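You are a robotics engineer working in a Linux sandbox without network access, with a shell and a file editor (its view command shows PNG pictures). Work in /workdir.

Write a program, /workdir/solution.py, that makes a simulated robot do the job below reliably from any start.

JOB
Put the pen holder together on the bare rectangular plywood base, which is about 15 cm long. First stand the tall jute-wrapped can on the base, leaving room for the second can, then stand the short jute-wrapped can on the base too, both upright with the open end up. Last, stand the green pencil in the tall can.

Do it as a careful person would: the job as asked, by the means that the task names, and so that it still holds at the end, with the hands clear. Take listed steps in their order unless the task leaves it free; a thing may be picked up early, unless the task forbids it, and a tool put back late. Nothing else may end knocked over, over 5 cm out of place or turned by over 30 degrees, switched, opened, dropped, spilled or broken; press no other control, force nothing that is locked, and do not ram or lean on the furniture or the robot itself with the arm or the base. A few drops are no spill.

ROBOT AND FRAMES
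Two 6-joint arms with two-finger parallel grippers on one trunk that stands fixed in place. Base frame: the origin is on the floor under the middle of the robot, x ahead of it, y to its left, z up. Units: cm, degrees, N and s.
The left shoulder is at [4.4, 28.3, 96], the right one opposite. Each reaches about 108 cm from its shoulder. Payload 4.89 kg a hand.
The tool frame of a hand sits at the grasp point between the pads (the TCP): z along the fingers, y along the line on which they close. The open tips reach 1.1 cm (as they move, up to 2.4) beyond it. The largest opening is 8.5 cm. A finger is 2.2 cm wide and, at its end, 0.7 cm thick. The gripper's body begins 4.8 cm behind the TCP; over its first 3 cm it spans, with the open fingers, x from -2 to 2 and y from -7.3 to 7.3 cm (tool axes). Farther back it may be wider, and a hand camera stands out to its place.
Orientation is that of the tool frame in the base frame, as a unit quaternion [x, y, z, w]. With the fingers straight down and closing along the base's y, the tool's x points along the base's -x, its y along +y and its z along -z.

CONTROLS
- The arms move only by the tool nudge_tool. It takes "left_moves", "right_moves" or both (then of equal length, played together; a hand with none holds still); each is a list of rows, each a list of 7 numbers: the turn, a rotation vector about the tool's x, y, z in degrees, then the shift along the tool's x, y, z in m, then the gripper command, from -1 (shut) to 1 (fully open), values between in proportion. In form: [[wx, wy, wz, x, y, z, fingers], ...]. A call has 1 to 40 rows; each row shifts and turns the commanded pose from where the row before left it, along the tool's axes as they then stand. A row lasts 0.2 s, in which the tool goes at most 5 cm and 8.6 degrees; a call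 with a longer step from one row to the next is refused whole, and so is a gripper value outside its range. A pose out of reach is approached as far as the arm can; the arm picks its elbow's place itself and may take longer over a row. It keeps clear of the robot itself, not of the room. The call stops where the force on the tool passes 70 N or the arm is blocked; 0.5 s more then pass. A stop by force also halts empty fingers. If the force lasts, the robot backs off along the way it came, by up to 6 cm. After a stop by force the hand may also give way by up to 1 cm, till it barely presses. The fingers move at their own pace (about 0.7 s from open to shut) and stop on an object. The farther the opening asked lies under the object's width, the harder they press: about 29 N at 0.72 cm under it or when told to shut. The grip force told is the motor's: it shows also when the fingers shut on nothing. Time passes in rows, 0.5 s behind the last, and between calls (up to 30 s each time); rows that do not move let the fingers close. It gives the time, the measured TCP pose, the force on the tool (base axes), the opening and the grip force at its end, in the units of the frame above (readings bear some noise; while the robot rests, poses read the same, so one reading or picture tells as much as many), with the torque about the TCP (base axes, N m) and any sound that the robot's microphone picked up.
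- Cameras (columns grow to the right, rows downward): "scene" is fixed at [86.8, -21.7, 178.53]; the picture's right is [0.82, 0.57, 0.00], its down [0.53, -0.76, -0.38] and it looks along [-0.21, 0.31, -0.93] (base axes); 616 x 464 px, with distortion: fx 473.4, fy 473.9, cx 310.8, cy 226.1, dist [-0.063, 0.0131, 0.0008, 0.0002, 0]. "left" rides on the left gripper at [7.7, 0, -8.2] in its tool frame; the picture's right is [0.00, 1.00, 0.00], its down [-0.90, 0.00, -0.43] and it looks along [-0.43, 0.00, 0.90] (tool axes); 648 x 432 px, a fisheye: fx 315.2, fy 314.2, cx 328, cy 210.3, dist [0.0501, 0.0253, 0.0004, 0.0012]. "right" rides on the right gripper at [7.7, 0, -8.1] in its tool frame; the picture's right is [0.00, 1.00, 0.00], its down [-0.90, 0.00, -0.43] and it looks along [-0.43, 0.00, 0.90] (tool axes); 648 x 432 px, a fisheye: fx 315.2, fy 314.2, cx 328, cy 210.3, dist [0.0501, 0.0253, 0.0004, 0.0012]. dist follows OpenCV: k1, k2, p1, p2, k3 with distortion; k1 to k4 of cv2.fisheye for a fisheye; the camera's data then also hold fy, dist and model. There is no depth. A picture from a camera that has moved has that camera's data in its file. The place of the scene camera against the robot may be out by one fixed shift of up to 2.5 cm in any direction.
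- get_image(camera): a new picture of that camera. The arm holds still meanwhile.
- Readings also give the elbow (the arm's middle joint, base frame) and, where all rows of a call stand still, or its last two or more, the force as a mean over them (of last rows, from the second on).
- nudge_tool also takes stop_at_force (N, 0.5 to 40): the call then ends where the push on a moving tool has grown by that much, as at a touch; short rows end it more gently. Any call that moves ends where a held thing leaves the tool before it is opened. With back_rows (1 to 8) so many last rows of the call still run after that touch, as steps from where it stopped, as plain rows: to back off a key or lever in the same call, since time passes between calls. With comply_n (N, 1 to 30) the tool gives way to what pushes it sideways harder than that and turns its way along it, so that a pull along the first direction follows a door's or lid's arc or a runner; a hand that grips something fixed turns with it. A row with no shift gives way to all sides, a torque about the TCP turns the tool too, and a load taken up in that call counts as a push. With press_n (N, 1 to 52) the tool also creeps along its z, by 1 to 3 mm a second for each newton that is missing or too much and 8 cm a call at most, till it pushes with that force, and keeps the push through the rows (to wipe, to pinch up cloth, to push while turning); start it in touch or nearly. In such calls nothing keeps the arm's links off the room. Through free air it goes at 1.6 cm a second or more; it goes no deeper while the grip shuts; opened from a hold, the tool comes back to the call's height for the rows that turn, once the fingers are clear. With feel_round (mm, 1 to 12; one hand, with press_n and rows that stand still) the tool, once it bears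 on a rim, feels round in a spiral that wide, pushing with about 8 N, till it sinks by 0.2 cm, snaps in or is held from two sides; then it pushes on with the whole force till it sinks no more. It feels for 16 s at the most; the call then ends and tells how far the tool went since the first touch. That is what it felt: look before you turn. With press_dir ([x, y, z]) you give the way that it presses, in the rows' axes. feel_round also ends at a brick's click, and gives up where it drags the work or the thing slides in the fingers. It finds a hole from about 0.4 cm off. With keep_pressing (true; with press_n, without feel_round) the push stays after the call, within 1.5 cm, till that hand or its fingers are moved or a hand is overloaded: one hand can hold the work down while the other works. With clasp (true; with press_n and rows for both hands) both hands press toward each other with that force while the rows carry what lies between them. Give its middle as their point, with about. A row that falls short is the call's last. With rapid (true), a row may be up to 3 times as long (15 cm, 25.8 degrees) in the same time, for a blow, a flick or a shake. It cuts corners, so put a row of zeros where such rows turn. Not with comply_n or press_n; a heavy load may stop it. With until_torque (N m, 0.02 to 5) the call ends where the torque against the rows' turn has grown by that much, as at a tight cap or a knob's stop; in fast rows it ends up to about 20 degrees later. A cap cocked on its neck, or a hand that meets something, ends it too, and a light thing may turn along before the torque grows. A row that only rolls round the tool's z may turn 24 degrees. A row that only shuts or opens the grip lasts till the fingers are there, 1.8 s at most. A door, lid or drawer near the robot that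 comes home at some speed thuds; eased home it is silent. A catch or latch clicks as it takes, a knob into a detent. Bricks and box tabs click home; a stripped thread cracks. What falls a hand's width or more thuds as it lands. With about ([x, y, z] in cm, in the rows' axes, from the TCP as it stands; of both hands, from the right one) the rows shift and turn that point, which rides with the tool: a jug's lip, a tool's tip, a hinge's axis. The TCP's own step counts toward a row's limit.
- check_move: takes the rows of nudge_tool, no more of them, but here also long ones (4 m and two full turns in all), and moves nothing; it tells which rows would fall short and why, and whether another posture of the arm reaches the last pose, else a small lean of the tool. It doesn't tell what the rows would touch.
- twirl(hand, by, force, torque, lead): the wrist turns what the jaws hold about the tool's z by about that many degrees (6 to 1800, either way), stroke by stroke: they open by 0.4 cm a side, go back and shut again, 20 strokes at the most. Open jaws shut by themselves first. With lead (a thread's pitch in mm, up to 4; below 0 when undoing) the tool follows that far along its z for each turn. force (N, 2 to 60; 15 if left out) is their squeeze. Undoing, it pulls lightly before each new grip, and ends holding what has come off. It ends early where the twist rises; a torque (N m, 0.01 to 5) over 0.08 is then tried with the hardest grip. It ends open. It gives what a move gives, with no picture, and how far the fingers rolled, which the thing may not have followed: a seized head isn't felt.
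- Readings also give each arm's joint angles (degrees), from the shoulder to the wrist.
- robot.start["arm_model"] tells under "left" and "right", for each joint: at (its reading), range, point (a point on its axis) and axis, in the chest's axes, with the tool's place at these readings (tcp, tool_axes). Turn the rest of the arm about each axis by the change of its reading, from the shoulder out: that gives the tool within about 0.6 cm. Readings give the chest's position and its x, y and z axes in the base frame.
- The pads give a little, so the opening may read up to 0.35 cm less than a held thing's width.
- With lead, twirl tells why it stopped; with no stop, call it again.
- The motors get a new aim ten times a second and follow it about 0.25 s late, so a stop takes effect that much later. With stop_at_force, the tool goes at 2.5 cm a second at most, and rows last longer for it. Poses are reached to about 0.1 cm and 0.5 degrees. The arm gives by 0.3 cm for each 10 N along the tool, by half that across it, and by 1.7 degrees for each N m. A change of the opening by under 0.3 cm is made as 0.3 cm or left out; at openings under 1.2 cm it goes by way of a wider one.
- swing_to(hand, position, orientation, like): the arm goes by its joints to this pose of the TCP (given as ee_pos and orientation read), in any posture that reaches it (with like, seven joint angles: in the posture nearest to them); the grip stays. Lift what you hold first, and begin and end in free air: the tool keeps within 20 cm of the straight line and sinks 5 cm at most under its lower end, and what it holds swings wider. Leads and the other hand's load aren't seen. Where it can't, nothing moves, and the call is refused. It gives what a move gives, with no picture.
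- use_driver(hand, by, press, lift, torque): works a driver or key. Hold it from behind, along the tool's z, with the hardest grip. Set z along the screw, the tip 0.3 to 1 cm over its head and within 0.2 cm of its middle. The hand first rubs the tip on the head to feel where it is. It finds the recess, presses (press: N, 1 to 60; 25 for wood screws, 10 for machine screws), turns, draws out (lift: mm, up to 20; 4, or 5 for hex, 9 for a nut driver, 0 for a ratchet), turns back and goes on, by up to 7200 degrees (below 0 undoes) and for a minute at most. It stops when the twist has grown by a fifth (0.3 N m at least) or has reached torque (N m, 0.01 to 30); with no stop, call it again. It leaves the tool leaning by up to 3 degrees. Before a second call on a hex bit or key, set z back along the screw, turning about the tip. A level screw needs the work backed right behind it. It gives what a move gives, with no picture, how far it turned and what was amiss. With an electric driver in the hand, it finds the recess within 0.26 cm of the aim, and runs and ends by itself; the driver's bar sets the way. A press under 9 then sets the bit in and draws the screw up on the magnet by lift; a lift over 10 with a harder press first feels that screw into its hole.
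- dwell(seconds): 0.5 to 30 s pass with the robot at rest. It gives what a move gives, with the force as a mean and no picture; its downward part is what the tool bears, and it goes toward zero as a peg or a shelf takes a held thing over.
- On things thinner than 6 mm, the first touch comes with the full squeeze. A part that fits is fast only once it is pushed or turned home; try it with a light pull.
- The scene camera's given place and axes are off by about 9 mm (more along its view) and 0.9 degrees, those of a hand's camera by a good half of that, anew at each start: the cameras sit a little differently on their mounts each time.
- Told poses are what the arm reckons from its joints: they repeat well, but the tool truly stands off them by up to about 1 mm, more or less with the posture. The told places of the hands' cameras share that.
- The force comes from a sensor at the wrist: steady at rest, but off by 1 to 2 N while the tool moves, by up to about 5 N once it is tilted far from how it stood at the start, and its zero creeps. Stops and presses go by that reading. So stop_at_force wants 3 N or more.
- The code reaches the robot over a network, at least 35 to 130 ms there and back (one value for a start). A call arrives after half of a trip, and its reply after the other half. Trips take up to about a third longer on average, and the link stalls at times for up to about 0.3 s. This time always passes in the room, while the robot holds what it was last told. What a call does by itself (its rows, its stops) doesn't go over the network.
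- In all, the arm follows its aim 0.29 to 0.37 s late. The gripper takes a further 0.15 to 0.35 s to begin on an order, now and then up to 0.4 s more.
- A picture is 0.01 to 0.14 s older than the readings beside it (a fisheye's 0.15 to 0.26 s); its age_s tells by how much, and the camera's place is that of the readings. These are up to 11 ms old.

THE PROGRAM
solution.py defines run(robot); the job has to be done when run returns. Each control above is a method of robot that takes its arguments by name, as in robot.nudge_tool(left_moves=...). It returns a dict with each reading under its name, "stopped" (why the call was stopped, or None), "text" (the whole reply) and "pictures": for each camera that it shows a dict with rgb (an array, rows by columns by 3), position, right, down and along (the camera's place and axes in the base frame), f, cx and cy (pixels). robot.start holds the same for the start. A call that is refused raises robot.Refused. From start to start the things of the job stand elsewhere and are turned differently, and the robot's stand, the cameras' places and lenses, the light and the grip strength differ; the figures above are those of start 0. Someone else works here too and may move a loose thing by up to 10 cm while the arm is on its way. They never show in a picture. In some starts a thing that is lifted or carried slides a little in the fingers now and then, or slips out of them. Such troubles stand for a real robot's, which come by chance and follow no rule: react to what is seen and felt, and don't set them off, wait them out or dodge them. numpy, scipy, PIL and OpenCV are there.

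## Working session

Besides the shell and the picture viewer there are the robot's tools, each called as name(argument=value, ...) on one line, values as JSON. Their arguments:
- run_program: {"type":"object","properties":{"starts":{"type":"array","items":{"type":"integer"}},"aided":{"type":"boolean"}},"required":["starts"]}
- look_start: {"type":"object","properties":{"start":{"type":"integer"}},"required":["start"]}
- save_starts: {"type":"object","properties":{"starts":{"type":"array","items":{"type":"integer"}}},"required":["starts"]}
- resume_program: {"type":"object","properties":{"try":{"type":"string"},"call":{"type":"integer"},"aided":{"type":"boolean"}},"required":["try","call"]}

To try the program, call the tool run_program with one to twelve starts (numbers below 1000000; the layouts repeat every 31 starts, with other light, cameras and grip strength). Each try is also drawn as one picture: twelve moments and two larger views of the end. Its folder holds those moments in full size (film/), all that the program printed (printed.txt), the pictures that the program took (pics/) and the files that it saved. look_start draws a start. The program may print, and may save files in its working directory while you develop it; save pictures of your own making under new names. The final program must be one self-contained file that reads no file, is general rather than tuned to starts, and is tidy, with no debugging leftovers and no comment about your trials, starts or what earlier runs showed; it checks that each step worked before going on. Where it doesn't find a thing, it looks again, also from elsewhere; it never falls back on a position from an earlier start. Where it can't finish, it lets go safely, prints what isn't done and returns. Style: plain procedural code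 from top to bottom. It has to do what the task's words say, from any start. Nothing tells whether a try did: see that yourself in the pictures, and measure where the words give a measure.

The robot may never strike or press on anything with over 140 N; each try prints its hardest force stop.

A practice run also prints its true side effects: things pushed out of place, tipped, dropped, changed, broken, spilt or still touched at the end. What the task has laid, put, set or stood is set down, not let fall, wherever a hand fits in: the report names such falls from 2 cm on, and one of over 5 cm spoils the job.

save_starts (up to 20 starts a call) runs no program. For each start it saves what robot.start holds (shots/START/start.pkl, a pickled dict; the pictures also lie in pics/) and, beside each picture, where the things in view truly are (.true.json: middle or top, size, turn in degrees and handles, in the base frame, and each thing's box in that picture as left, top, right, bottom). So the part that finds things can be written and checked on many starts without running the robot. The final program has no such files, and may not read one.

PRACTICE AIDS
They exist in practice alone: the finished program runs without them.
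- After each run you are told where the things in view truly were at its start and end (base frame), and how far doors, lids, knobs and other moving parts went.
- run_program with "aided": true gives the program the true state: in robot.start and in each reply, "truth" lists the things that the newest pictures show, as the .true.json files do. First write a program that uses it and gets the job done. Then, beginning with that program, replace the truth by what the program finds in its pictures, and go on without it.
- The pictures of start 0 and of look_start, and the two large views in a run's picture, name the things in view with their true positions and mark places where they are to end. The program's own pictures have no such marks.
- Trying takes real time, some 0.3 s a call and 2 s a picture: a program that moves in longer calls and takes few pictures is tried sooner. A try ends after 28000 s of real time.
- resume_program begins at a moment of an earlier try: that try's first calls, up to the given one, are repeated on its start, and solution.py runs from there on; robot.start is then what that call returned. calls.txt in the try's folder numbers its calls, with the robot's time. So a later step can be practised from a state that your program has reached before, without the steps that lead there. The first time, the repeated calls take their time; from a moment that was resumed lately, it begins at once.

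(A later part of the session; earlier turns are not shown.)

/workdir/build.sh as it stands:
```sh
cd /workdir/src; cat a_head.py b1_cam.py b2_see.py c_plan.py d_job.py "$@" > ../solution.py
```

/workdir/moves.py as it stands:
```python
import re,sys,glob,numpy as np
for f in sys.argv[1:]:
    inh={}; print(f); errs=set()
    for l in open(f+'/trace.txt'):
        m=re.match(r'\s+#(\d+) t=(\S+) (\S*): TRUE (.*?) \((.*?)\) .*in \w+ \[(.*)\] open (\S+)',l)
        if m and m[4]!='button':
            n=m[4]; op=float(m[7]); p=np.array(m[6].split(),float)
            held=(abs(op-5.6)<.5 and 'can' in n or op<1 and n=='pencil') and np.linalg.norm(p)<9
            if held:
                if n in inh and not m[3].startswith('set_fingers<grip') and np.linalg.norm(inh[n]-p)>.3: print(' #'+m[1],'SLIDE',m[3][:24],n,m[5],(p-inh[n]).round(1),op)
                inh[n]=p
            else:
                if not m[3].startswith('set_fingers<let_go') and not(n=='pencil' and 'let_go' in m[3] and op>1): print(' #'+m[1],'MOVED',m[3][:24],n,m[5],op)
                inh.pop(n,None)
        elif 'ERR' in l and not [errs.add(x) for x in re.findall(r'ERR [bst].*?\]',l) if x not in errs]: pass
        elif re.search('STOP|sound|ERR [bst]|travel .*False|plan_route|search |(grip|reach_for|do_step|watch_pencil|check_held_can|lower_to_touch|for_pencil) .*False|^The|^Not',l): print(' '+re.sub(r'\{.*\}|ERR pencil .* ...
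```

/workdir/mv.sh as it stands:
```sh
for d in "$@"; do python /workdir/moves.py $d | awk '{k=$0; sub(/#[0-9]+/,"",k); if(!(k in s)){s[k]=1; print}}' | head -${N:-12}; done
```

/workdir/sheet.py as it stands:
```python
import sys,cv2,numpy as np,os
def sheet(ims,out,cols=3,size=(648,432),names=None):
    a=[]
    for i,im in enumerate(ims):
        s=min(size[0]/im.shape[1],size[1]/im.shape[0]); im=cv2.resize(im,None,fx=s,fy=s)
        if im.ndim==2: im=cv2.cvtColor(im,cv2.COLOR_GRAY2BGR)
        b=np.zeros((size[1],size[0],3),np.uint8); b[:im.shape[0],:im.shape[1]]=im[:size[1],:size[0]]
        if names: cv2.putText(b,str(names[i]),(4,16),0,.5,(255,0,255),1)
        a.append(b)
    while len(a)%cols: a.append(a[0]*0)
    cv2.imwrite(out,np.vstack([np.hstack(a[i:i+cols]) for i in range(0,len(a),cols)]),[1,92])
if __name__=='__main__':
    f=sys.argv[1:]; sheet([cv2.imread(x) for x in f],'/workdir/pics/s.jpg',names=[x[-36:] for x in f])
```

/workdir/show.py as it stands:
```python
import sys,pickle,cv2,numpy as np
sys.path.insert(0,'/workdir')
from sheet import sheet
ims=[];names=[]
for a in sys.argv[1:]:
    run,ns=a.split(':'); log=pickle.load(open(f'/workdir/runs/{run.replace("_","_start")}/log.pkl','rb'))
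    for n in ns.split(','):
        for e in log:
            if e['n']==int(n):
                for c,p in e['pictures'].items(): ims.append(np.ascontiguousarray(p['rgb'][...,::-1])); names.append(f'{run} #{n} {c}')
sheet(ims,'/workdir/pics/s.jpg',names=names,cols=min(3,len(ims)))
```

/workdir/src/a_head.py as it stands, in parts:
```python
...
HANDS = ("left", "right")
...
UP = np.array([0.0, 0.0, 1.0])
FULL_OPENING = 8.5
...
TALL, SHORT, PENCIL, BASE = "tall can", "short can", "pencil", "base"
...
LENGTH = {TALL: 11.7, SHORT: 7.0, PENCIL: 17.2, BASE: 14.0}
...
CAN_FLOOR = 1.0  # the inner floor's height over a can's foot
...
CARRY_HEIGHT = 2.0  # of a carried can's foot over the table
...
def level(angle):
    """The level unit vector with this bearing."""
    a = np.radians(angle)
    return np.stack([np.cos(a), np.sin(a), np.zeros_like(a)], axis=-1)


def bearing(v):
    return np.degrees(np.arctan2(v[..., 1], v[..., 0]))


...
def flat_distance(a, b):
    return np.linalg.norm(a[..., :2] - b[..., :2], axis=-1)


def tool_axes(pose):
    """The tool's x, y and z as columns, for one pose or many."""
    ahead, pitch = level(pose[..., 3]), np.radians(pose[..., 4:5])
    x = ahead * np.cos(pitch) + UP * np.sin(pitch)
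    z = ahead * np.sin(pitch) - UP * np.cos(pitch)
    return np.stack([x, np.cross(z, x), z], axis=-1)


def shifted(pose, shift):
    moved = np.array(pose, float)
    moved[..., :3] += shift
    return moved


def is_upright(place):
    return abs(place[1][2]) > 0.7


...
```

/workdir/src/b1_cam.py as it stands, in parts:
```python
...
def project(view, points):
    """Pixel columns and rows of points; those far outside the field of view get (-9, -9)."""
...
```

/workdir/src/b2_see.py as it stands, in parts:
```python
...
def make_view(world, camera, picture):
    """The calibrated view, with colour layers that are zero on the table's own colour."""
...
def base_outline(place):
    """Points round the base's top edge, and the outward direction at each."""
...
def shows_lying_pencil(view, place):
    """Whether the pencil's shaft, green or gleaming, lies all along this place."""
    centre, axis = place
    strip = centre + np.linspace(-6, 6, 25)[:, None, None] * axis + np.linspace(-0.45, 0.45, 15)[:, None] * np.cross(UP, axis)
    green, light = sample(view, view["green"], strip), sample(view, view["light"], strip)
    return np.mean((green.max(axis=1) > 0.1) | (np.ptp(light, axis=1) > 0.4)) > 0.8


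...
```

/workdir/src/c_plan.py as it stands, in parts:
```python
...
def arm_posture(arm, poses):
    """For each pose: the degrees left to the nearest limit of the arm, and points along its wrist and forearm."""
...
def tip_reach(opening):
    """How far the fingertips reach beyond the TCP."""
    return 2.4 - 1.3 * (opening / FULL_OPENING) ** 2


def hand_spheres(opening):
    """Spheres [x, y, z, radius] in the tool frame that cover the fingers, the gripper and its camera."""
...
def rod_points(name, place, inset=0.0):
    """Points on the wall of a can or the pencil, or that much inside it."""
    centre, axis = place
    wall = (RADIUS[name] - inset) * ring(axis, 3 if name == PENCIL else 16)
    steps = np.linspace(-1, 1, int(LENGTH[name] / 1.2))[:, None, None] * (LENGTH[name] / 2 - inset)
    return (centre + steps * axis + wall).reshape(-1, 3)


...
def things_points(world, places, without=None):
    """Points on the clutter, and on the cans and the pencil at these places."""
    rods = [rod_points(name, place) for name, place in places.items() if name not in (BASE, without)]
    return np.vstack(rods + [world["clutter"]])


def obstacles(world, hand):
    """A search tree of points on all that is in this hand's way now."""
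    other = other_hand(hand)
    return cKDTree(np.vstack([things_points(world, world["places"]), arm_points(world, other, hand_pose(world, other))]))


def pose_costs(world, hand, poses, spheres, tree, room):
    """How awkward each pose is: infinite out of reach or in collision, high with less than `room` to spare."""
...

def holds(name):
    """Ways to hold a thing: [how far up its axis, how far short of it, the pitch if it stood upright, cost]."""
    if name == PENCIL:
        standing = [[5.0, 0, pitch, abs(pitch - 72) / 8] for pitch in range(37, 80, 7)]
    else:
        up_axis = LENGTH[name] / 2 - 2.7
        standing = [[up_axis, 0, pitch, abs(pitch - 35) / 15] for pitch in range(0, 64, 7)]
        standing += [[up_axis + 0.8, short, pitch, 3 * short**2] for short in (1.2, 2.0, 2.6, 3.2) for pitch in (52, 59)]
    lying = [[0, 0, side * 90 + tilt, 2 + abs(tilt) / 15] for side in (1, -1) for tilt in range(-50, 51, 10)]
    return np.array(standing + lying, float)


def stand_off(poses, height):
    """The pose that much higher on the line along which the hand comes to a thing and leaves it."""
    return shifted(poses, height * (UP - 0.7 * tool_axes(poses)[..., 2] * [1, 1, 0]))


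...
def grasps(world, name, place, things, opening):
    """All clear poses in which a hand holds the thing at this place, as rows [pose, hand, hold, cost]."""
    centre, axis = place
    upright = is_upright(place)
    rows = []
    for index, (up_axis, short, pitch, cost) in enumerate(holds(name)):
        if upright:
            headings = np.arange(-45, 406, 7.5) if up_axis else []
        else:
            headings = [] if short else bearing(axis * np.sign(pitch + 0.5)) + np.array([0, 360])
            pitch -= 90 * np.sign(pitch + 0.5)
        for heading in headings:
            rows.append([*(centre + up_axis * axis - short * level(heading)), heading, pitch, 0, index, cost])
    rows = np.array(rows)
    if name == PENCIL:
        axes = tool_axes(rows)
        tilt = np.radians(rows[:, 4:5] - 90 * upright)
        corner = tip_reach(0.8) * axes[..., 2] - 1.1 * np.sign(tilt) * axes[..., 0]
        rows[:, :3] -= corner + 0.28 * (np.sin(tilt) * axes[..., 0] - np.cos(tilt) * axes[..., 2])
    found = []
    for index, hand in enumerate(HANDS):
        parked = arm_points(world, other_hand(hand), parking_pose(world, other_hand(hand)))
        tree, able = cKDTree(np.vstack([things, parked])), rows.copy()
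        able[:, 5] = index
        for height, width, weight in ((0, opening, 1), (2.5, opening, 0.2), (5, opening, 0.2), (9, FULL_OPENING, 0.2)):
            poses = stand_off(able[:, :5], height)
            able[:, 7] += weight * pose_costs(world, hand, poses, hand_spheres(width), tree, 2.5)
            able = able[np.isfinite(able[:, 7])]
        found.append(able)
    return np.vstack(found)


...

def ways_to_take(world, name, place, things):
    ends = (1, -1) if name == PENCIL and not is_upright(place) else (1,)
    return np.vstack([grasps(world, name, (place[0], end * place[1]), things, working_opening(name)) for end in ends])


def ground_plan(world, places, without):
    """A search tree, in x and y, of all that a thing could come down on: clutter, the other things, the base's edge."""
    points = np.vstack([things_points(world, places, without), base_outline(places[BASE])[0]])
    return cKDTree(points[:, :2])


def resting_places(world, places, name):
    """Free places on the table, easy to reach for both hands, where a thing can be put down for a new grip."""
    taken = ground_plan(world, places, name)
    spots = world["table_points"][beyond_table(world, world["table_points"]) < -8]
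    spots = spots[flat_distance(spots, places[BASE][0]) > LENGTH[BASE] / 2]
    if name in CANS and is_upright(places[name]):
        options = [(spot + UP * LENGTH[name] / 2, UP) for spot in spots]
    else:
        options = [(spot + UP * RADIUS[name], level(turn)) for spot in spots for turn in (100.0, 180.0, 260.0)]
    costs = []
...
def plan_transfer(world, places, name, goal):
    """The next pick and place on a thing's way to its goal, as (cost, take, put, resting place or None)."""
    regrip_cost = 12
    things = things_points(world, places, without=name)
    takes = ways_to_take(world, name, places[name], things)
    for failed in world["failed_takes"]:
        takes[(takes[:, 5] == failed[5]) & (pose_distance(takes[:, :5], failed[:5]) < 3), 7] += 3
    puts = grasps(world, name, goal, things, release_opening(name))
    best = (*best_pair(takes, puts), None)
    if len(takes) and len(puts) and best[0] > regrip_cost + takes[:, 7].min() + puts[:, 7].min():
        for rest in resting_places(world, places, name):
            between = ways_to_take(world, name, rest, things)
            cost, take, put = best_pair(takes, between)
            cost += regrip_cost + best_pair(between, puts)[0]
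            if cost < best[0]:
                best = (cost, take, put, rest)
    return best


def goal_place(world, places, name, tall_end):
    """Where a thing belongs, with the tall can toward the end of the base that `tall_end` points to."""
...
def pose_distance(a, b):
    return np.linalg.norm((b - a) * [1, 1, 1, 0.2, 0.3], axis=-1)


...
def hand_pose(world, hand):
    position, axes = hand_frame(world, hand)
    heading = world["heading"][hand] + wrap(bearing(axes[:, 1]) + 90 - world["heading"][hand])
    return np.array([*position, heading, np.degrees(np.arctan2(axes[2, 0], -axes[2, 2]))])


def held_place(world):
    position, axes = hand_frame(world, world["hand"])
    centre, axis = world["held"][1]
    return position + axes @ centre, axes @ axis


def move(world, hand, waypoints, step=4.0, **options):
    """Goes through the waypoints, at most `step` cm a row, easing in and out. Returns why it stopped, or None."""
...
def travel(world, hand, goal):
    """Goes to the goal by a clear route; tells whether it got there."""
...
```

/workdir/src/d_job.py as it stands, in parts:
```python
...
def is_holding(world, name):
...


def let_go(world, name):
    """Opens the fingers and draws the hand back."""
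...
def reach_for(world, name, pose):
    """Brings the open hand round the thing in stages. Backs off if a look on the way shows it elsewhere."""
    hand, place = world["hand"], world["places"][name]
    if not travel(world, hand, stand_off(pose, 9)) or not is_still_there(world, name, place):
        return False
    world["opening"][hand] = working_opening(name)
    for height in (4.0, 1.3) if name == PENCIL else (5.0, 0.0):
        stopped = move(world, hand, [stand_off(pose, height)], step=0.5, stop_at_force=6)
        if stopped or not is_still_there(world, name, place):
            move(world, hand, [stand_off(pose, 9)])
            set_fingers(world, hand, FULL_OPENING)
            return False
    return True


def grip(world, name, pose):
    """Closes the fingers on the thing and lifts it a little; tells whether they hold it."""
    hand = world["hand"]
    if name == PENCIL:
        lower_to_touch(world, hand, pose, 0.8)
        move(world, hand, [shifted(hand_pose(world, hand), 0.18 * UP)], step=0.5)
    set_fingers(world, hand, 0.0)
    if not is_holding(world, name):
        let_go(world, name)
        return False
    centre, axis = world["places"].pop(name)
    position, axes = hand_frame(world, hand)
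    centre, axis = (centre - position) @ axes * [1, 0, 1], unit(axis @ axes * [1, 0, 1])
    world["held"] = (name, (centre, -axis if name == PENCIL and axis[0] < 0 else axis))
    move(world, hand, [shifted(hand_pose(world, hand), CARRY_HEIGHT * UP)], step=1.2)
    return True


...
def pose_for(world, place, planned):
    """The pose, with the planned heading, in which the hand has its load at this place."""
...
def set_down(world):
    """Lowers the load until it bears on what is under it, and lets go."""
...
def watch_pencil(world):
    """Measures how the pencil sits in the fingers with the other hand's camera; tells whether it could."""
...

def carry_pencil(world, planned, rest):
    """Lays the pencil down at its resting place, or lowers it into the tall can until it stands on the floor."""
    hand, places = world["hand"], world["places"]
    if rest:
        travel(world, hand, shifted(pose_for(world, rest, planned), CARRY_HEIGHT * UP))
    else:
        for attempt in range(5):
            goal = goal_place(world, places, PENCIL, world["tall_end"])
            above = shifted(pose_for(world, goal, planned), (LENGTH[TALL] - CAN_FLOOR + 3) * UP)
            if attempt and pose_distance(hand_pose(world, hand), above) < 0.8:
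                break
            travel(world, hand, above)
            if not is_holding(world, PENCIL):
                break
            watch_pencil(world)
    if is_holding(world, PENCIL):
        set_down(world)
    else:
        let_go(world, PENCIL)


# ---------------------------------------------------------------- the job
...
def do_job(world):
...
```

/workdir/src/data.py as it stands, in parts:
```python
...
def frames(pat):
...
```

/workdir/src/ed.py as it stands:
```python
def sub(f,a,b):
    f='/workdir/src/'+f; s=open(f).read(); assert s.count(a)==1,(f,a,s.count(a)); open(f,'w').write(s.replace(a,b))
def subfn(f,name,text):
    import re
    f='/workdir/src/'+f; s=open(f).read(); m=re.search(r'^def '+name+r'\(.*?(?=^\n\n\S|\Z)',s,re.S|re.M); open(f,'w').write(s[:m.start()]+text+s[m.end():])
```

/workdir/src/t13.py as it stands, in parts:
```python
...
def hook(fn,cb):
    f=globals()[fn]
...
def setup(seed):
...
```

```bash
cd /workdir/src; cat > t14.py <<'E'
import sys; __name__='x'; exec(open('t13.py').read())
def cb(r,w,h,goal):
    if r is None:
        s=hand_pose(w,h); sp=hand_spheres(.8); load=rod_points(*w['held'],inset=.3); sp=np.vstack([sp,np.c_[load,np.full(len(load),.3)]])
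        line=np.linspace(s,goal,8)
        print('  noroute',h,s.round(),goal.round(),arm_posture(w['arm'][h],line)[0].round(),pose_costs(w,h,line,sp,obstacles(w,h),4).round()); raise StopIteration
hook('plan_route',cb)
for seed in eval(sys.argv[1]):
    setup(seed); print(seed,end='')
    try: do_job(W)
    except StopIteration: pass
    if EV and 'NOPICK' in EV[-1]:
        n=EV[-1][7:]; P=W['places']; th=things_points(W,P,n); g=goal_place(W,P,n,W['tall_end'])
        print('  takes',len(ways_to_take(W,n,P[n],th)),'free',len(ways_to_take(W,n,P[n],th[:0])),'puts',len(grasps(W,n,g,th,2.4)),'rests',len(resting_places(W,P,n)),'dist',[round(flat_distance(P[n][0],W['arm'][h]['foot'])) for h in HANDS], cKDTree(th).query(rod_points(n,P[n]))[0].min().round(1))
E
python t14.py '[1,10,12,15,21,37,39,63,71,76,96,118,135,154,157,158,166,183,199,208,210,213,217]'
```

```text
1  noroute right [ 68.  -3.  82. 228. -32.] [106. -13. 107. 345.  58.] [46. 50. 52. 26. -8. -8. -8. -8.] [ 0.  0.  0.  0. inf inf inf inf]
10  takes 0 free 0 puts 223 rests 12 dist [111, 107] 17.6
12  noroute right [ 83.  16.  82. 273. -32.] [104.  -8. 107. 345.  58.] [22. -8. -8. -8. -8. -8. -8. -8.] [ 0. inf inf inf inf inf inf inf]
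15  noroute left [ 85.  22.  82. 101. -25.] [103.  -3. 107. 315.  65.] [40. 52. 17. -8. -8. -8. -8. -6.] [ 0.  0.  1. inf inf inf inf inf]
21  takes 0 free 1 puts 129 rests 12 dist [111, 100] 11.3
37  takes 0 free 0 puts 120 rests 12 dist [100, 112] 5.6
39  takes 0 free 10 puts 176 rests 12 dist [94, 101] 6.6
63  noroute right [ 70.  25.  82. 178. -18.] [108. -12. 107.  45.  72.] [30. -8. -8. -8. -8. -8.  5. -8.] [ 0. inf inf inf inf inf  4. inf]
71  noroute right [ 76. -14.  82. 238. -25.] [ 93.  12. 107. 352.  65.] [45. 54. 41. 17. -8. -8. -1. -2.] [ 0.  0.  0.  1. inf inf inf inf]
76  takes 0 free 0 puts 217 rests 12 dist [94, 111] 3.2
96  takes 0 free 1 puts 89 rests 12 dist [108, 97] 4.6
118  noroute left [ 96.  14.  82. 178. -25.] [104.  -4. 107. 315.  65.] [41. -8. -8. -8. -8. -8. -8. -8.] [ 0. inf inf inf inf inf inf inf]
135  takes 0 free 18 puts 185 rests 12 dist [100, 107] 5.2
154  takes 0 free 0 puts 139 rests 12 dist [95, 106] 6.6
157  takes 0 free 5 puts 68 rests 12 dist [97, 104] 5.3
158  noroute right [ 87. -17.  82. 183. -25.] [102.   4. 107.  52.  65.] [63. 42. -8. -8. -8. -8. -8. -2.] [ 0.  0. inf inf inf inf inf inf]
166  takes 0 free 0 puts 217 rests 12 dist [109, 107] 14.5
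183  takes 0 free 10 puts 36 rests 12 dist [99, 97] 4.4
199  takes 0 free 0 puts 122 rests 12 dist [98, 112] 3.8
208  noroute left [100.  22.  82. 104. -32.] [ 99.  -8. 107. 308.  58.] [13. 14. -8. -8. -8. -8. -8. -8.] [ 4.  1. inf inf inf inf inf inf]
210  takes 0 free 2 puts 124 rests 12 dist [114, 95] 3.2
213  takes 0 free 0 puts 107 rests 12 dist [106, 117] 5.1
217  noroute right [ 82. -31.  82. 225. -25.] [ 99.  10. 107.  52.  65.] [45. 61. 37. -8. -8. -8. -8. -4.] [ 0.  0.  0. inf inf inf inf inf]
```

```bash
cd /workdir/src; python - <<'E'
from ed import *
f='c_plan.py'
subfn(f,'holds','''def holds(name):
    """Ways to hold a thing: [how far up its axis, how far short of it, the pitch if it stood upright, cost].

    Holds at the middle serve only while the thing lies; those that stop short reach farthest.
    """
    if name == PENCIL:
        standing = [[5.0, 0, pitch, abs(pitch - 72) / 8] for pitch in range(37, 143, 7)]
    else:
        up_axis = LENGTH[name] / 2 - 2.7
        standing = [[up_axis, 0, pitch, abs(pitch - 35) / 15] for pitch in range(0, 64, 7)]
        standing += [[up_axis + 0.8, short, pitch, 3 * short**2] for short in (1.2, 2.0, 2.6, 3.2) for pitch in (52, 59)]
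    lying = [[0, 0, side * 90 + tilt, 2 + abs(tilt) / 15] for side in (1, -1) for tilt in range(-50, 51, 10)]
    return np.array(standing + lying, float)
''')
subfn(f,'working_opening','''def lift_height(name, place):
    """How far a thing goes straight up from this place, and straight down to it."""
    return LENGTH[TALL] - CAN_FLOOR + 3 if name == PENCIL and is_upright(place) else CARRY_HEIGHT


def working_opening(name, askew):
    if name == PENCIL:
        return 4.4 if askew else 3.0
    return FULL_OPENING
''')
sub(f,'''        for height, width, weight in ((0, opening, 1), (2.5, opening, 0.2), (5, opening, 0.2), (9, FULL_OPENING, 0.2)):
            poses = stand_off(able[:, :5], height)
''','''        for back, up, width, weight in stages:
            poses = shifted(stand_off(able[:, :5], back), up * UP)
''')
sub(f,'''    found = []
    for index, hand in enumerate(HANDS):
''','''    stages = ((0, 0, opening, 1), (2.5, 0, opening, 0.2), (5, 0, opening, 0.2), (9, 0, FULL_OPENING, 0.2),
              (0, lift_height(name, place) + 1, opening, 0.5))
    found = []
    for index, hand in enumerate(HANDS):
''')
subfn(f,'ways_to_take','''def ways_to_take(world, name, place, things):
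    ends = (1, -1) if name == PENCIL and not is_upright(place) else (1,)
    opening = working_opening(name, askew=False)
    return np.vstack([grasps(world, name, (place[0], end * place[1]), things, opening) for end in ends])


def ways_to_take_askew(world, places, things):
    """Grasps at the lying pencil's middle in which the closing fingers turn it, as far as it has room to turn."""
    (centre, axis), taken = places[PENCIL], ground_plan(world, places, PENCIL)
    found = [np.zeros((0, 8))]
    for sense in (1, -1):
        for turn in (15, 30, 45):
            turned = (centre, level(bearing(axis) + sense * turn))
            if taken.query(rod_points(PENCIL, turned)[:, :2])[0].min() < 0.5:
                break
            rows = grasps(world, PENCIL, turned, things, working_opening(PENCIL, askew=True))
            rows[:, 7] += 4 + turn / 10
            found.append(rows[holds(PENCIL)[rows[:, 6].astype(int), 0] == 0])
    return np.vstack(found)
''')
sub(f,'''    takes = ways_to_take(world, name, places[name], things)
''','''    lying_pencil = name == PENCIL and not is_upright(places[name])
    if lying_pencil:
        things = np.vstack([things, base_outline(places[BASE])[0]])
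    takes = ways_to_take(world, name, places[name], things)
    if lying_pencil:
        takes = np.vstack([takes, ways_to_take_askew(world, places, things)])
''')
f='d_job.py'
sub(f,'''    world["opening"][hand] = working_opening(name)
''','''    world["opening"][hand] = working_opening(name, askew=abs(tool_axes(pose)[:, 1] @ place[1]) > 0.1)
''')
sub(f,'''        move(world, hand, [shifted(hand_pose(world, hand), 0.18 * UP)], step=0.5)
''','''        growth = (tip_reach(0) - tip_reach(world["opening"][hand])) * np.cos(np.radians(pose[4]))
        move(world, hand, [shifted(hand_pose(world, hand), (growth + 0.03) * UP)], step=0.5)
''')
subfn(f,'carry_pencil','''def carry_pencil(world, planned, rest):
    """Lowers the pencil into the tall can until it stands on the floor, or lays it down at its resting place."""
    hand = world["hand"]
    lifted = hand_pose(world, hand)
    for attempt in range(5):
        goal = rest or goal_place(world, world["places"], PENCIL, world["tall_end"])
        above = shifted(pose_for(world, goal, planned), lift_height(PENCIL, goal) * UP)
        if attempt and pose_distance(hand_pose(world, hand), above) < 0.8:
            break
        if not travel(world, hand, above) or not is_holding(world, PENCIL):
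            break
        if not rest:
            watch_pencil(world)
    centre, axis = held_place(world)
    if is_holding(world, PENCIL) and flat_distance(centre - 8 * axis, goal[0] - 8 * goal[1]) > 1.6:
        travel(world, hand, lifted)
    if is_holding(world, PENCIL):
        set_down(world)
    else:
        let_go(world, PENCIL)
''')
E
(OMP_NUM_THREADS=1 timeout 570 python t13.py 'range(0,110)' > /tmp/a.txt 2>&1 &  OMP_NUM_THREADS=1 timeout 570 python t13.py 'range(110,220)' > /tmp/b.txt 2>&1; wait); tail -n 22 /tmp/a.txt /tmp/b.txt | cut -c1-260
```

```text
==> /tmp/a.txt <==
10 False ['NOPICK pencil'] b(84,12,54) t(72,26,0) s(72,-3,0) p(106,-5,116)
15 False ['noroute travel<carry_pencil'] b(101,-6,16) t(90,3,0) s(97,-24,0) p(86,17,-79)
Counter({'ok': 108, 'relay pencil': 6, 'relay short can': 3, 'tip short can': 2, 'FAIL': 2, 'tip tall can': 2, 'NOPICK pencil': 1, 'noroute travel<carry_pencil': 1})

==> /tmp/b.txt <==
118 False ['noroute travel<carry_pencil'] b(104,-8,78) t(88,-2,0) s(69,-7,0) p(101,14,-2)
142 False ['relay pencil'] b(81,5,-14) t(89,28,0) s(81,-11,0) p(92,-11,-59)
199 False ['NOPICK pencil'] b(95,-15,48) t(89,36,0) s(81,-25,0) p(107,15,79)
217 False ['noroute travel<carry_pencil'] b(98,8,-124) t(80,32,0) s(95,-10,0) p(86,-27,45)
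Counter({'ok': 106, 'relay pencil': 7, 'FAIL': 4, 'noroute travel<carry_pencil': 2, 'tip short can': 2, 'relay short can': 2, 'relay tall can': 1, 'NOPICK pencil': 1})
```

```bash
cd /workdir/src; python t14.py '[10,15,118,199,217]'; cat > t15.py <<'E'
import sys; __name__='x'; exec(open('t13.py').read())
hook('plan_transfer',lambda r,w,p,n,g: print(n,p[n],r))
setup(int(sys.argv[1]))
try: do_job(W)
except StopIteration: pass
E
python t15.py 142 | tail -8 | sed 's/array//g;s/np.float64//g;s/  */ /g' | cut -c1-250
```

```text
10  takes 0 free 0 puts 220 rests 12 dist [111, 107] 17.6
15  noroute left [ 85.  22.  82. 101. -25.] [103.  -3. 107. 315.  65.] [40. 52. 17. -8. -8. -8. -8. -6.] [ 0.  0.  1. inf inf inf inf inf]
118  noroute left [ 96.  14.  82. 178. -25.] [104.  -4. 107. 322.  65.] [41. -8. -8. -8. -8. -8. -8. -8.] [ 0. inf inf inf inf inf inf inf]
199  takes 0 free 0 puts 99 rests 12 dist [105, 116] 3.6
217  noroute right [ 82. -31.  82. 225. -25.] [ 99.  10. 107.  52.  65.] [45. 61. 37. -8. -8. -8. -8. -4.] [ 0.  0.  0. inf inf inf inf inf]
pencil (([ 92.44, -11.31, 78.23]), ([ 0.52, -0.86, 0. ])) ((25.173390892261985), ([ 92.55, -11.5 , 80.57, 301.07, 20. , 1. , 23. , 5.27]), ([ 77.45, -19. , 80.57, 280. , 20. , 1. , 23. , 3.33]), (([ 77.41, -18.79, 78.23]), ([-0.17, 0.98, 0. ])))
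pencil (([ 92.44, -11.31, 78.18]), ([ 0.52, -0.86, 0. ])) ((25.15648481984063), ([ 92.55, -11.5 , 80.52, 301.07, 20. , 1. , 23. , 5.25]), ([ 77.45, -19. , 80.57, 280. , 20. , 1. , 23. , 3.33]), (([ 77.41, -18.79, 78.23]), ([-0.17, 0.98, 0. ])))
pencil (([ 92.44, -11.31, 78.18]), ([ 0.52, -0.86, -0. ])) ((25.15648481984063), ([ 92.55, -11.5 , 80.52, 301.07, 20. , 1. , 23. , 5.25]), ([ 77.45, -19. , 80.57, 280. , 20. , 1. , 23. , 3.33]), (([ 77.41, -18.79, 78.23]), ([-0.17, 0.98, 0. ])))
pencil (([ 92.44, -11.31, 78.18]), ([ 0.52, -0.86, -0. ])) ((25.156484819840628), ([ 92.55, -11.5 , 80.52, 301.07, 20. , 1. , 23. , 5.25]), ([ 77.45, -19. , 80.57, 280. , 20. , 1. , 23. , 3.33]), (([ 77.41, -18.79, 78.23]), ([-0.17, 0.98, 0. ])))
pencil (([ 92.44, -11.31, 78.18]), ([ 0.52, -0.86, -0. ])) ((25.156484819840628), ([ 92.55, -11.5 , 80.52, 301.07, 20. , 1. , 23. , 5.25]), ([ 77.45, -19. , 80.57, 280. , 20. , 1. , 23. , 3.33]), (([ 77.41, -18.79, 78.23]), ([-0.17, 0.98, 0. ])))
pencil (([ 92.44, -11.31, 78.18]), ([ 0.52, -0.86, -0. ])) ((25.15648481984062), ([ 92.55, -11.5 , 80.52, 301.07, 20. , 1. , 23. , 5.25]), ([ 77.45, -19. , 80.57, 280. , 20. , 1. , 23. , 3.33]), (([ 77.41, -18.79, 78.23]), ([-0.17, 0.98, 0. ])))
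pencil (([ 92.44, -11.31, 78.18]), ([ 0.52, -0.86, -0. ])) ((25.156484819840628), ([ 92.55, -11.5 , 80.52, 301.07, 20. , 1. , 23. , 5.25]), ([ 77.45, -19. , 80.57, 280. , 20. , 1. , 23. , 3.33]), (([ 77.41, -18.79, 78.23]), ([-0.17, 0.98, 0. ])))
pencil (([ 92.44, -11.31, 78.18]), ([ 0.52, -0.86, -0. ])) ((25.156484819840628), ([ 92.55, -11.5 , 80.52, 301.07, 20. , 1. , 23. , 5.25]), ([ 77.45, -19. , 80.57, 280. , 20. , 1. , 23. , 3.33]), (([ 77.41, -18.79, 78.23]), ([-0.17, 0.98, 0. ])))
```

```bash
cd /workdir/src; python - <<'E'
from ed import *
f='c_plan.py'
sub(f,'''    stages = ((0, 0, opening, 1), (2.5, 0, opening, 0.2), (5, 0, opening, 0.2), (9, 0, FULL_OPENING, 0.2),
              (0, lift_height(name, place) + 1, opening, 0.5))
''','''    spare_reach = 1.5 if name == PENCIL and upright else 0
    stages = ((0, 0, opening, 1), (2.5, 0, opening, 0.2), (5, 0, opening, 0.2), (9, 0, FULL_OPENING, 0.2),
              (-spare_reach, lift_height(name, place) + spare_reach + 0.5, opening, 0.5))
''')
f='d_job.py'
subfn(f,'carry_pencil','''def bring_pencil_over(world, planned, rest):
    """Brings the pencil over its resting place, or upright over the tall can's mouth; tells whether it is there."""
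    hand = world["hand"]
    for attempt in range(5):
        goal = rest or goal_place(world, world["places"], PENCIL, world["tall_end"])
        above = shifted(pose_for(world, goal, planned), lift_height(PENCIL, goal) * UP)
        if attempt and pose_distance(hand_pose(world, hand), above) < 0.7 + 0.2 * attempt:
            return True
        if not travel(world, hand, above) or not is_holding(world, PENCIL):
            break
        if not rest:
            watch_pencil(world)
    return False


def carry_pencil(world, planned, rest):
    """Sets the pencil down at its place, or back where it lay if it cannot get there."""
    lifted = hand_pose(world, world["hand"])
    if not bring_pencil_over(world, planned, rest) and is_holding(world, PENCIL):
        travel(world, world["hand"], lifted)
    if is_holding(world, PENCIL):
        set_down(world)
    else:
        let_go(world, PENCIL)
''')
E
(OMP_NUM_THREADS=1 timeout 570 python t13.py '[15,118,142,217,*range(220,330)]' > /tmp/a.txt 2>&1 &  OMP_NUM_THREADS=1 timeout 570 python t13.py 'range(330,440)' > /tmp/b.txt 2>&1; wait); tail -n 22 /tmp/a.txt /tmp/b.txt | cut -c1-260
```

```text
==> /tmp/a.txt <==
234 False ['NOPICK pencil'] b(91,-8,108) t(87,27,0) s(73,-14,0) p(105,-1,-86)
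264 False ['NOPICK short can'] b(91,-6,12) t(91,32,0) s(111,-4,0) p(80,-23,-10)
284 False ['NOPICK pencil'] b(79,4,-27) t(81,20,0) s(94,-16,0) p(107,-12,-67)
Counter({'ok': 111, 'relay pencil': 8, 'FAIL': 3, 'tip short can': 3, 'NOPICK pencil': 2, 'relay short can': 1, 'NOPICK short can': 1})

==> /tmp/b.txt <==
354 False ['NOPICK pencil'] b(83,-11,-15) t(101,13,0) s(102,-12,0) p(105,-1,19)
Counter({'ok': 109, 'tip short can': 6, 'relay short can': 5, 'relay pencil': 3, 'FAIL': 1, 'NOPICK pencil': 1, 'relay tall can': 1, 'tip tall can': 1})
```

```bash
cd /workdir/src; python - <<'E'
from ed import *
f='c_plan.py'
subfn(f,'holds','''def holds(name):
    """Ways to hold a thing: [how far up its axis, how far short of it, the pitch if it stood upright, cost].

    Holds at the middle or with a negative pitch serve only while the thing lies; those that stop short reach farthest.
    """
    ways = [[0, 0, side * 90 + tilt, 2 + abs(tilt) / 15] for side in (1, -1) for tilt in range(-50, 51, 10)]
    if name == PENCIL:
        ways += [[5.0, 0, pitch, abs(pitch - 72) / 8] for pitch in range(37, 143, 7)]
        ways += [[5.0, 0, tilt - 90, 6] for tilt in (30, 50)]
    else:
        up_axis = LENGTH[name] / 2 - 2.7
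        ways += [[up_axis, 0, pitch, abs(pitch - 35) / 15] for pitch in range(0, 64, 7)]
        ways += [[up_axis + 0.8, short, pitch, 3 * short**2] for short in (1.2, 2.0, 2.6, 3.2) for pitch in (52, 59)]
    return np.array(ways, float)
''')
sub(f,'np.arange(-45, 406, 7.5) if up_axis else []','np.arange(-45, 406, 7.5) if up_axis and pitch >= 0 else []')
E
cat > h1.py <<'E'

_wt = ways_to_take; _wa = ways_to_take_askew; _first = {}
def _virgin(name, place): return flat_distance(_first.setdefault(name, place[0]), place[0]) < 1.5 and not _first.get(name + 'g')
def ways_to_take(world, name, place, things):
    r = _wt(world, name, place, things)
    if _virgin(name, place):
        if name == PENCIL: return r[:0]
        return r[holds(name)[r[:, 6].astype(int), 1] == (3.2 if name == SHORT else 2.6)]
    return r
def ways_to_take_askew(world, places, things):
    r = _wa(world, places, things)
    return r[np.abs(tool_axes(r)[..., 1] @ places[PENCIL][1]) > 0.65]
_gr = grip
def grip(world, name, pose):
    _first[name + 'g'] = True
    return _gr(world, name, pose)
E
sh ../build.sh e_dev.py h1.py
```

```text
(no output)
```

run_program(starts=[65,66,77], aided=true)

```text
start 65: the program ran to its end; ended at 280 s after 185 calls; force stops 0; side effects: none; picture: runs/009_start65/film.png
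truly, at the start (base frame, cm): tall jute-wrapped can middle [73.7, 0.8, 83.8], turned -92.0 degrees; plywood base middle [83.8, -9.9, 78.3], turned -157.0 degrees; short jute-wrapped can middle [108.8, -21.5, 81.5], turned 140.0 degrees; pencil middle [77.3, 21.0, 78.4], turned -111.0 degrees
truly, at the end (base frame, cm): tall jute-wrapped can middle [86.9, -8.5, 84.4], turned -92.0 degrees; plywood base middle [83.8, -9.9, 78.3], turned -157.0 degrees; short jute-wrapped can middle [81.1, -10.9, 82.1], turned 143.0 degrees; pencil middle [87.2, -10.2, 88.1], turned -75.0 degrees
truly, parts that move: glue gun trigger turns from 0 (shut) to 24 (open) degrees: -0 at the start, -0 to -0 on the way, -0 at the end; loaded hot glue stick slides from 0 (shut) to 46 (open) mm: 0 at the start, 0 to 0 on the way, 0 at the end
cpu 23.4

start 66: the program ran to its end; ended at 269 s after 177 calls; force stops 0; side effects: none; picture: runs/009_start66/film.png
truly, at the start (base frame, cm): tall jute-wrapped can middle [76.1, 20.3, 83.8], turned 123.0 degrees; plywood base middle [82.5, 7.4, 78.3], turned -169.0 degrees; short jute-wrapped can middle [86.7, -24.0, 81.5], turned 176.0 degrees; pencil middle [97.5, -4.9, 78.4], turned -100.0 degrees
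truly, at the end (base frame, cm): tall jute-wrapped can middle [85.7, 8.2, 84.4], turned 123.0 degrees; plywood base middle [82.5, 7.4, 78.3], turned -169.0 degrees; short jute-wrapped can middle [79.5, 6.9, 82.1], turned -158.0 degrees; pencil middle [84.1, 7.9, 88.1], turned -170.0 degrees
truly, parts that move: glue gun trigger turns from 0 (shut) to 24 (open) degrees: -0 at the start, -0 to -0 on the way, -0 at the end; loaded hot glue stick slides from 0 (shut) to 46 (open) mm: 0 at the start, 0 to 0 on the way, 0 at the end
cpu 22.6

start 77: the program ran to its end; ended at 412 s after 259 calls; force stops 0; side effects: none; picture: runs/009_start77/film.png
truly, at the start (base frame, cm): tall jute-wrapped can middle [81.3, 25.0, 83.8], turned -141.0 degrees; plywood base middle [97.0, 5.3, 78.3], turned -154.0 degrees; short jute-wrapped can middle [81.6, -31.9, 81.5], turned -174.0 degrees; pencil middle [89.6, -14.4, 78.4], turned 62.0 degrees
truly, at the end (base frame, cm): tall jute-wrapped can middle [100.0, 6.9, 84.4], turned -143.0 degrees; plywood base middle [97.0, 5.3, 78.3], turned -154.0 degrees; short jute-wrapped can middle [94.2, 3.9, 82.1], turned -173.0 degrees; pencil middle [101.7, 6.7, 88.1], turned 174.0 degrees
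truly, parts that move: glue gun trigger turns from 0 (shut) to 24 (open) degrees: -0 at the start, -0 to -0 on the way, -0 at the end; loaded hot glue stick slides from 0 (shut) to 46 (open) mm: 0 at the start, 0 to 0 on the way, 0 at the end
cpu 27.1
```

```bash
cd /workdir; N=16 sh mv.sh runs/009_*; grep -h "grip (\|^#[0-9][0-9][0-9] plan_tr\|move<grip" runs/009_start66/trace.txt | sed 's/  */ /g' | cut -c1-200
```

```text
runs/009_start65
 #74 MOVED set_fingers<grip<g<grip< short can [109.0, -21.4, 81.5], 136.0, 0 5.04
 #75 MOVED move<grip<g<grip<pick<do short can [109.0, -21.4, 83.5], 136.0, 1 5.04
 #78 MOVED move<carry_can<do_step<g short can [103.8, -22.4, 83.5], 136.0, 0 5.04
 #81 MOVED move<carry_can<do_step<g short can [101.2, -22.8, 83.5], 136.0, 0 5.04
 #84 MOVED move<carry_can<do_step<g short can [98.4, -21.9, 83.5], 137.0, 0 5.04
 #87 MOVED move<carry_can<do_step<g short can [95.6, -21.0, 83.5], 138.0, 0 5.04
 #88 MOVED settle<look<g<check_held short can [95.6, -21.1, 83.4], 138.0, 0 5.04
 #90 MOVED move<carry_can<do_step<g short can [93.0, -20.1, 83.5], 138.0, 0 5.04
 #91 MOVED settle<look<g<check_held short can [93.0, -20.2, 83.5], 138.0, 0 5.04
 #92 MOVED take_picture<look<g<chec short can [93.0, -20.1, 83.5], 138.0, 0 5.04
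 #93 MOVED move<carry_can<do_step<g short can [88.7, -18.8, 83.4], 140.0, 0 5.04
 #94 MOVED settle<look<g<check_held short can [88.7, -18.7, 83.4], 140.0, 0 5.04
 #96 MOVED move<carry_can<do_step<g short can [86.0, -17.9, 83.4], 140.0, 0 5.04
 #99 MOVED move<carry_can<do_step<g short can [83.2, -16.9, 83.4], 141.0, 1 5.04
 #100 MOVED settle<look<g<check_held short can [83.3, -16.9, 83.3], 141.0, 1 5.04
runs/009_start66
 #68 MOVED move<reach_for<g<pick<do short can [83.0, -28.9, 81.5], 177.0, 0 8.52
 #72 reach_for (short can [ 84.32 -26.49  83.07  45.    52.  ]) -> False
 #85 look (right) ->   ERR short can [-0.29  0.09 -0.03]
 #102 SLIDE move<carry_can<do_step<g short can [78.0, 4.1, 82.9], -159.0, 3 [-0.6 -0.  -0. ] 5.56
 #138 grip (pencil [ 97.14  -5.66  80.69 214.82 -30.  ]) -> False
 #154 SLIDE move<grip<g<grip<pick<do pencil [98.0, -5.2, 79.8], -114.0, 75 [ 0.2 -0.1  0.5] 0.76
runs/009_start77
 #45 SLIDE move<carry_can<do_step<g tall can [92.3, 13.8, 84.0], -142.0, 3 [-1.5 -0.   0.7] 5.56
 #102 MOVED set_fingers<grip<g<grip< short can [81.7, -32.2, 81.5], -178.0, 0 5.0
 #103 MOVED move<grip<g<grip<pick<do short can [81.7, -32.2, 83.5], -178.0, 0 5.0
 #106 MOVED move<carry_can<do_step<g short can [80.9, -23.3, 81.7], -175.0, 5 5.0
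 #109 MOVED move<lower_to_touch<g<se short can [81.0, -23.3, 81.7], -175.0, 4 5.0
 #127 SLIDE move<grip<g<grip<pick<do short can [81.2, -23.4, 81.5], -173.0, 0 [-1.1  0.1  1.6] 5.6
 #214 reach_for (pencil [ 81.62   4.13  80.68  80.22 -25.  ]) -> False
 #220 reach_for (pencil [ 81.73   4.75  80.6   80.22 -39.  ]) -> False
 #36 t=70.5 move<grip<g<grip<pick<do_step<g<do_job: TRUE tall can ([76.1, 20.2, 85.9], 123.0, 0) [80.0, 91.7] in left [-1.44 0.07 4.42] open 5.56
#36 grip (tall can [73.58 19.3 87.77 22.5 52. ]) -> True ([-1.5 0. 4.44] [ 0.79 -0. -0.62])
 #87 t=141.5 move<grip<g<grip<pick<do_step<g<do_job: TRUE short can ([82.9, -29.1, 83.4], 177.0, 0) [79.9, 86.9] in right [-0.39 0.02 0.67] open 5.59
#87 grip (short can [ 82.79 -29.01 82.27 337.5 35. ]) -> True ([-0.66 -0. 0.54] [ 0.57 -0. -0.82])
#123 plan_transfer -> (33.16 [ 97.14 -5.66 80.69 214.82 -30. 1. 2. 12.5 ] [ 77.36 -19.04 80.69 260. -30. 1. 2. 4. ] ([ 77.4 -18.8 78.35] [-0.17 -0.98 0. ])) 
#138 grip (pencil [ 97.14 -5.66 80.69 214.82 -30. ]) -> False 
#141 plan_transfer -> (5.69 [ 95.82 -10.02 80.7 246.4 -25. 1. 26. 0.88] [ 83.32 8.37 93.28 352.5 65. 1. 26. 3.42] None) 
 #154 t=227.2 move<grip<g<grip<pick<do_step<g<do_job: TRUE pencil ([98.0, -5.2, 79.8], -114.0, 75) [78.4, 81.2] in right [-3.71 -0.02 4.91] open 0.76
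#154 grip (pencil [ 95.82 -10.02 80.7 246.4 -25. ]) -> True ([-3.67 0. 4.32] [ 0.91 -0. -0.42])
```

```bash
cd /workdir; sed -n '/^#13[0-9] /,/^#141/p' runs/009_start66/trace.txt | sed 's/  */ /g' | cut -c1-170 | head -12; grep "^ *13[2-6]" runs/009_start66/calls.txt | cut -c1-200; for s in 65 77; do grep -h "grip (pencil\|grip.*TRUE pencil" runs/009_start$s/trace.txt | sed 's/  */ /g' | cut -c1-170; done; python show.py 009_66:131,141 009_77:212,218
```

```text
#132 look (right) -> set() 
#132 reach_for (pencil [ 97.14 -5.66 80.69 214.82 -30. ]) -> True 
#133 lower_to_touch (right [ 97.14 -5.66 80.69 214.82 -30. ] 0.80) -> True 
 #135 t=199.7 set_fingers<grip<g<grip<pick<do_step<g<do_job: TRUE pencil ([97.6, -5.0, 78.4], -114.0, 27) [77.9, 78.9] in right [0.66 0.31 2.9 ] open 0.0
 #136 t=201.8 set_fingers<let_go<g<grip<g<grip<pick<do_step<g<do_job: TRUE pencil ([97.9, -5.2, 78.4], -114.0, 72) [77.9, 78.9] in right [ 0.53 -0.03 2.92] open 2.4
#138 let_go (pencil) -> None 
#138 grip (pencil [ 97.14 -5.66 80.69 214.82 -30. ]) -> False 
#141 look (scene right) -> {'base', 'tall can', 'short can', 'pencil'} 
132 192.5 s get_image
133 196.6 s nudge_tool
134 197.5 s nudge_tool
135 199.7 s nudge_tool
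136 201.8 s nudge_tool
 #148 t=209.5 set_fingers<grip<g<grip<pick<do_step<g<do_job: TRUE pencil ([77.0, 20.9, 78.4], -66.0, 24) [77.9, 78.9] in left [-0.24 0.09 2.29] open 0.67
 #149 t=211.1 move<grip<g<grip<pick<do_step<g<do_job: TRUE pencil ([77.0, 20.9, 80.3], -66.0, 24) [79.8, 80.8] in left [-0.24 0.03 2.32] open 0.67
#149 grip (pencil [ 77.19 20.63 80.54 293.52 0. ]) -> True ([0.09 0. 2.26] [1. 0. 0.01])
 #170 t=244.4 move<grip<g<grip<pick<do_step<g<do_job: TRUE pencil ([77.4, 13.9, 80.4], -80.0, 0) [80.0, 80.8] in left [-3.84 0.12 4.58] open 0.77
#170 grip (pencil [ 78.33 8.63 80.75 279.9 -25. ]) -> True ([-4. 0. 4.59] [ 0.91 -0. -0.43])
 #201 t=303.9 set_fingers<grip<g<grip<pick<do_step<g<do_job: TRUE pencil ([90.2, -14.6, 78.4], 107.0, 21) [77.9, 78.9] in right [ 0.81 -0.04 2.17] open 0.64
 #202 t=305.4 move<grip<g<grip<pick<do_step<g<do_job: TRUE pencil ([90.1, -14.6, 80.4], 107.0, 22) [79.8, 80.9] in right [0.76 0.03 2.13] open 0.64
#202 grip (pencil [ 89.89 -13.87 80.44 287.36 0. ]) -> True ([0.02 0. 2.24] [ 1. 0. -0.01])
 #243 t=368.8 move<grip<g<grip<pick<do_step<g<do_job: TRUE pencil ([80.7, -1.5, 80.4], 80.0, 0) [80.0, 80.8] in right [-3.03 -0.09 4.03] open 0.76
#243 grip (pencil [ 79.92 -5.75 80.68 260.22 -25. ]) -> True ([-4.14 -0. 4.66] [ 0.9 0. -0.43])
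```

View /workdir/pics/s.jpg

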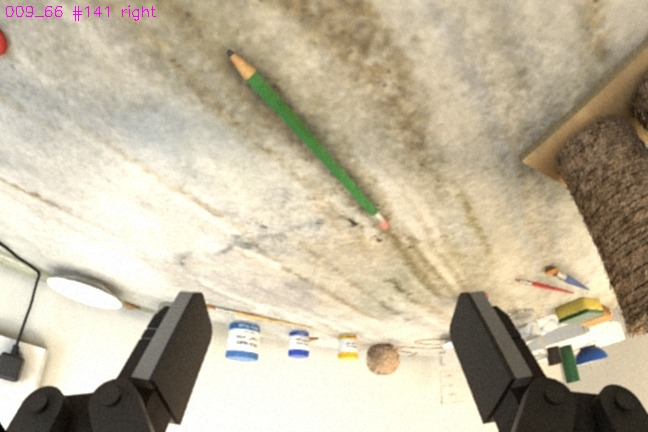

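```bash
cd /workdir; sed -n '/^#202 /,/^#243/p' runs/009_start77/trace.txt | sed 's/  */ /g' | cut -c1-170 | head -30; cd src; cat > t8.py <<'E'
for f in 'a_head b1_cam b2_see c_plan d_job data'.split(): exec(open(f'/workdir/src/{f}.py').read())
ims=[]
for name,w,e,c,v,T in frames('009_start77'):
    if 205<e['n']<236 and 'is_still' in e['stack']:
        v=make_view(w,c,e['pictures'][c]); p=e['places'][PENCIL]
        im=v['rgb'][...,::-1].copy()
        for q in project(v,p[0]+np.linspace(-6,6,9)[:,None]*p[1]): cv2.circle(im,tuple(q.astype(int)),1,(255,0,255),-1)
        ims.append(im); print(e['n'],p,shows_lying_pencil(v,p))
sheet(ims[:3],'/workdir/pics/s.jpg')
E
python t8.py
```

```text
#202 grip (pencil [ 89.89 -13.87 80.44 287.36 0. ]) -> True ([0.02 0. 2.24] [ 1. 0. -0.01])
 #203 t=307.4 move<travel<g<bring_pencil_over<carry_pencil<do_step<g<do_job: TRUE pencil ([80.9, -1.5, 80.4], 80.0, 22) [79.9, 80.9] in right [ 0.79 -0.02 2.19] open 0.64
 #204 t=311.8 move<lower_to_touch<g<set_down<carry_pencil<do_step<g<do_job: TRUE pencil ([80.9, -1.5, 78.4], 80.0, 21) [77.9, 78.9] in right [ 0.77 -0.01 2.18] open 0.64
#204 lower_to_touch (right [ 81.02 -0.73 80.54 260.18 -0.31] 0.80) -> True 
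 #205 t=313.5 set_fingers<let_go<g<set_down<carry_pencil<do_step<g<do_job: TRUE pencil ([80.7, -1.5, 78.4], 80.0, 0) [78.0, 78.8] in right [0.81 0.19 2.18] open 2.4
#207 let_go (pencil) -> None 
#210 look (scene right) -> {'pencil', 'short can', 'tall can', 'base'} ERR pencil [ 0.07 0.69 -0.07]
#210 plan_transfer -> (4.99 [ 81.62 4.13 80.68 80.22 -25. 0. 26. 0.88] [97.86 5.91 93.26 22.5 65. 0. 26. 3.7 ] None) 
#214 look (left) -> {'short can', 'base'} 
#214 reach_for (pencil [ 81.62 4.13 80.68 80.22 -25. ]) -> False 
#217 look (scene left) -> {'pencil', 'short can', 'tall can', 'base'} ERR pencil [ 0.07 0.69 -0.07]
#217 plan_transfer -> (7.68 [ 81.73 4.75 80.6 80.22 -39. 0. 24. 2.86] [97.84 6.22 93.9 15. 51. 0. 24. 4.3 ] None) 
#220 look (left) -> {'short can'} 
#220 reach_for (pencil [ 81.73 4.75 80.6 80.22 -39. ]) -> False 
#223 look (scene left) -> {'pencil', 'short can', 'tall can', 'base'} ERR pencil [ 0.07 0.69 -0.07]
#223 plan_transfer -> (7.99 [ 81.62 4.13 80.68 80.22 -25. 0. 26. 3.88] [97.86 5.91 93.26 22.5 65. 0. 26. 3.7 ] None) 
#226 look (left) -> {'short can', 'base'} 
#226 reach_for (pencil [ 81.62 4.13 80.68 80.22 -25. ]) -> False 
#229 look (scene left) -> {'pencil', 'short can', 'tall can', 'base'} ERR pencil [ 0.07 0.69 -0.07]
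#229 plan_transfer -> (10.17 [ 79.92 -5.75 80.68 260.22 -25. 1. 26. 0.88] [98.6 4.95 93.26 52.5 65. 1. 26. 3.97] None) 
#233 look (right) -> {'pencil', 'base'} ERR pencil [ 0.07 0.69 -0.07]
#236 look (right) -> {'pencil', 'base'} ERR pencil [ 0.07 0.69 -0.07]
#239 look (right) -> {'pencil', 'base'} ERR pencil [ 0.2 1.24 -0.07]
#239 reach_for (pencil [ 79.92 -5.75 80.68 260.22 -25. ]) -> True 
#240 lower_to_touch (right [ 79.92 -5.75 80.68 260.22 -25. ] 0.80) -> True 
 #243 t=368.8 move<grip<g<grip<pick<do_step<g<do_job: TRUE pencil ([80.7, -1.5, 80.4], 80.0, 0) [80.0, 80.8] in right [-3.03 -0.09 4.03] open 0.76
#243 grip (pencil [ 79.92 -5.75 80.68 260.22 -25. ]) -> True ([-4.14 -0. 4.66] [ 0.9 0. -0.43])
214 (array([80.77, -0.81, 78.33]), array([-0.17, -0.99, -0.  ])) False
220 (array([80.77, -0.81, 78.33]), array([-0.17, -0.99, -0.  ])) False
226 (array([80.77, -0.81, 78.33]), array([-0.17, -0.99, -0.  ])) False
233 (array([80.77, -0.81, 78.33]), array([-0.17, -0.99, -0.  ])) True
```

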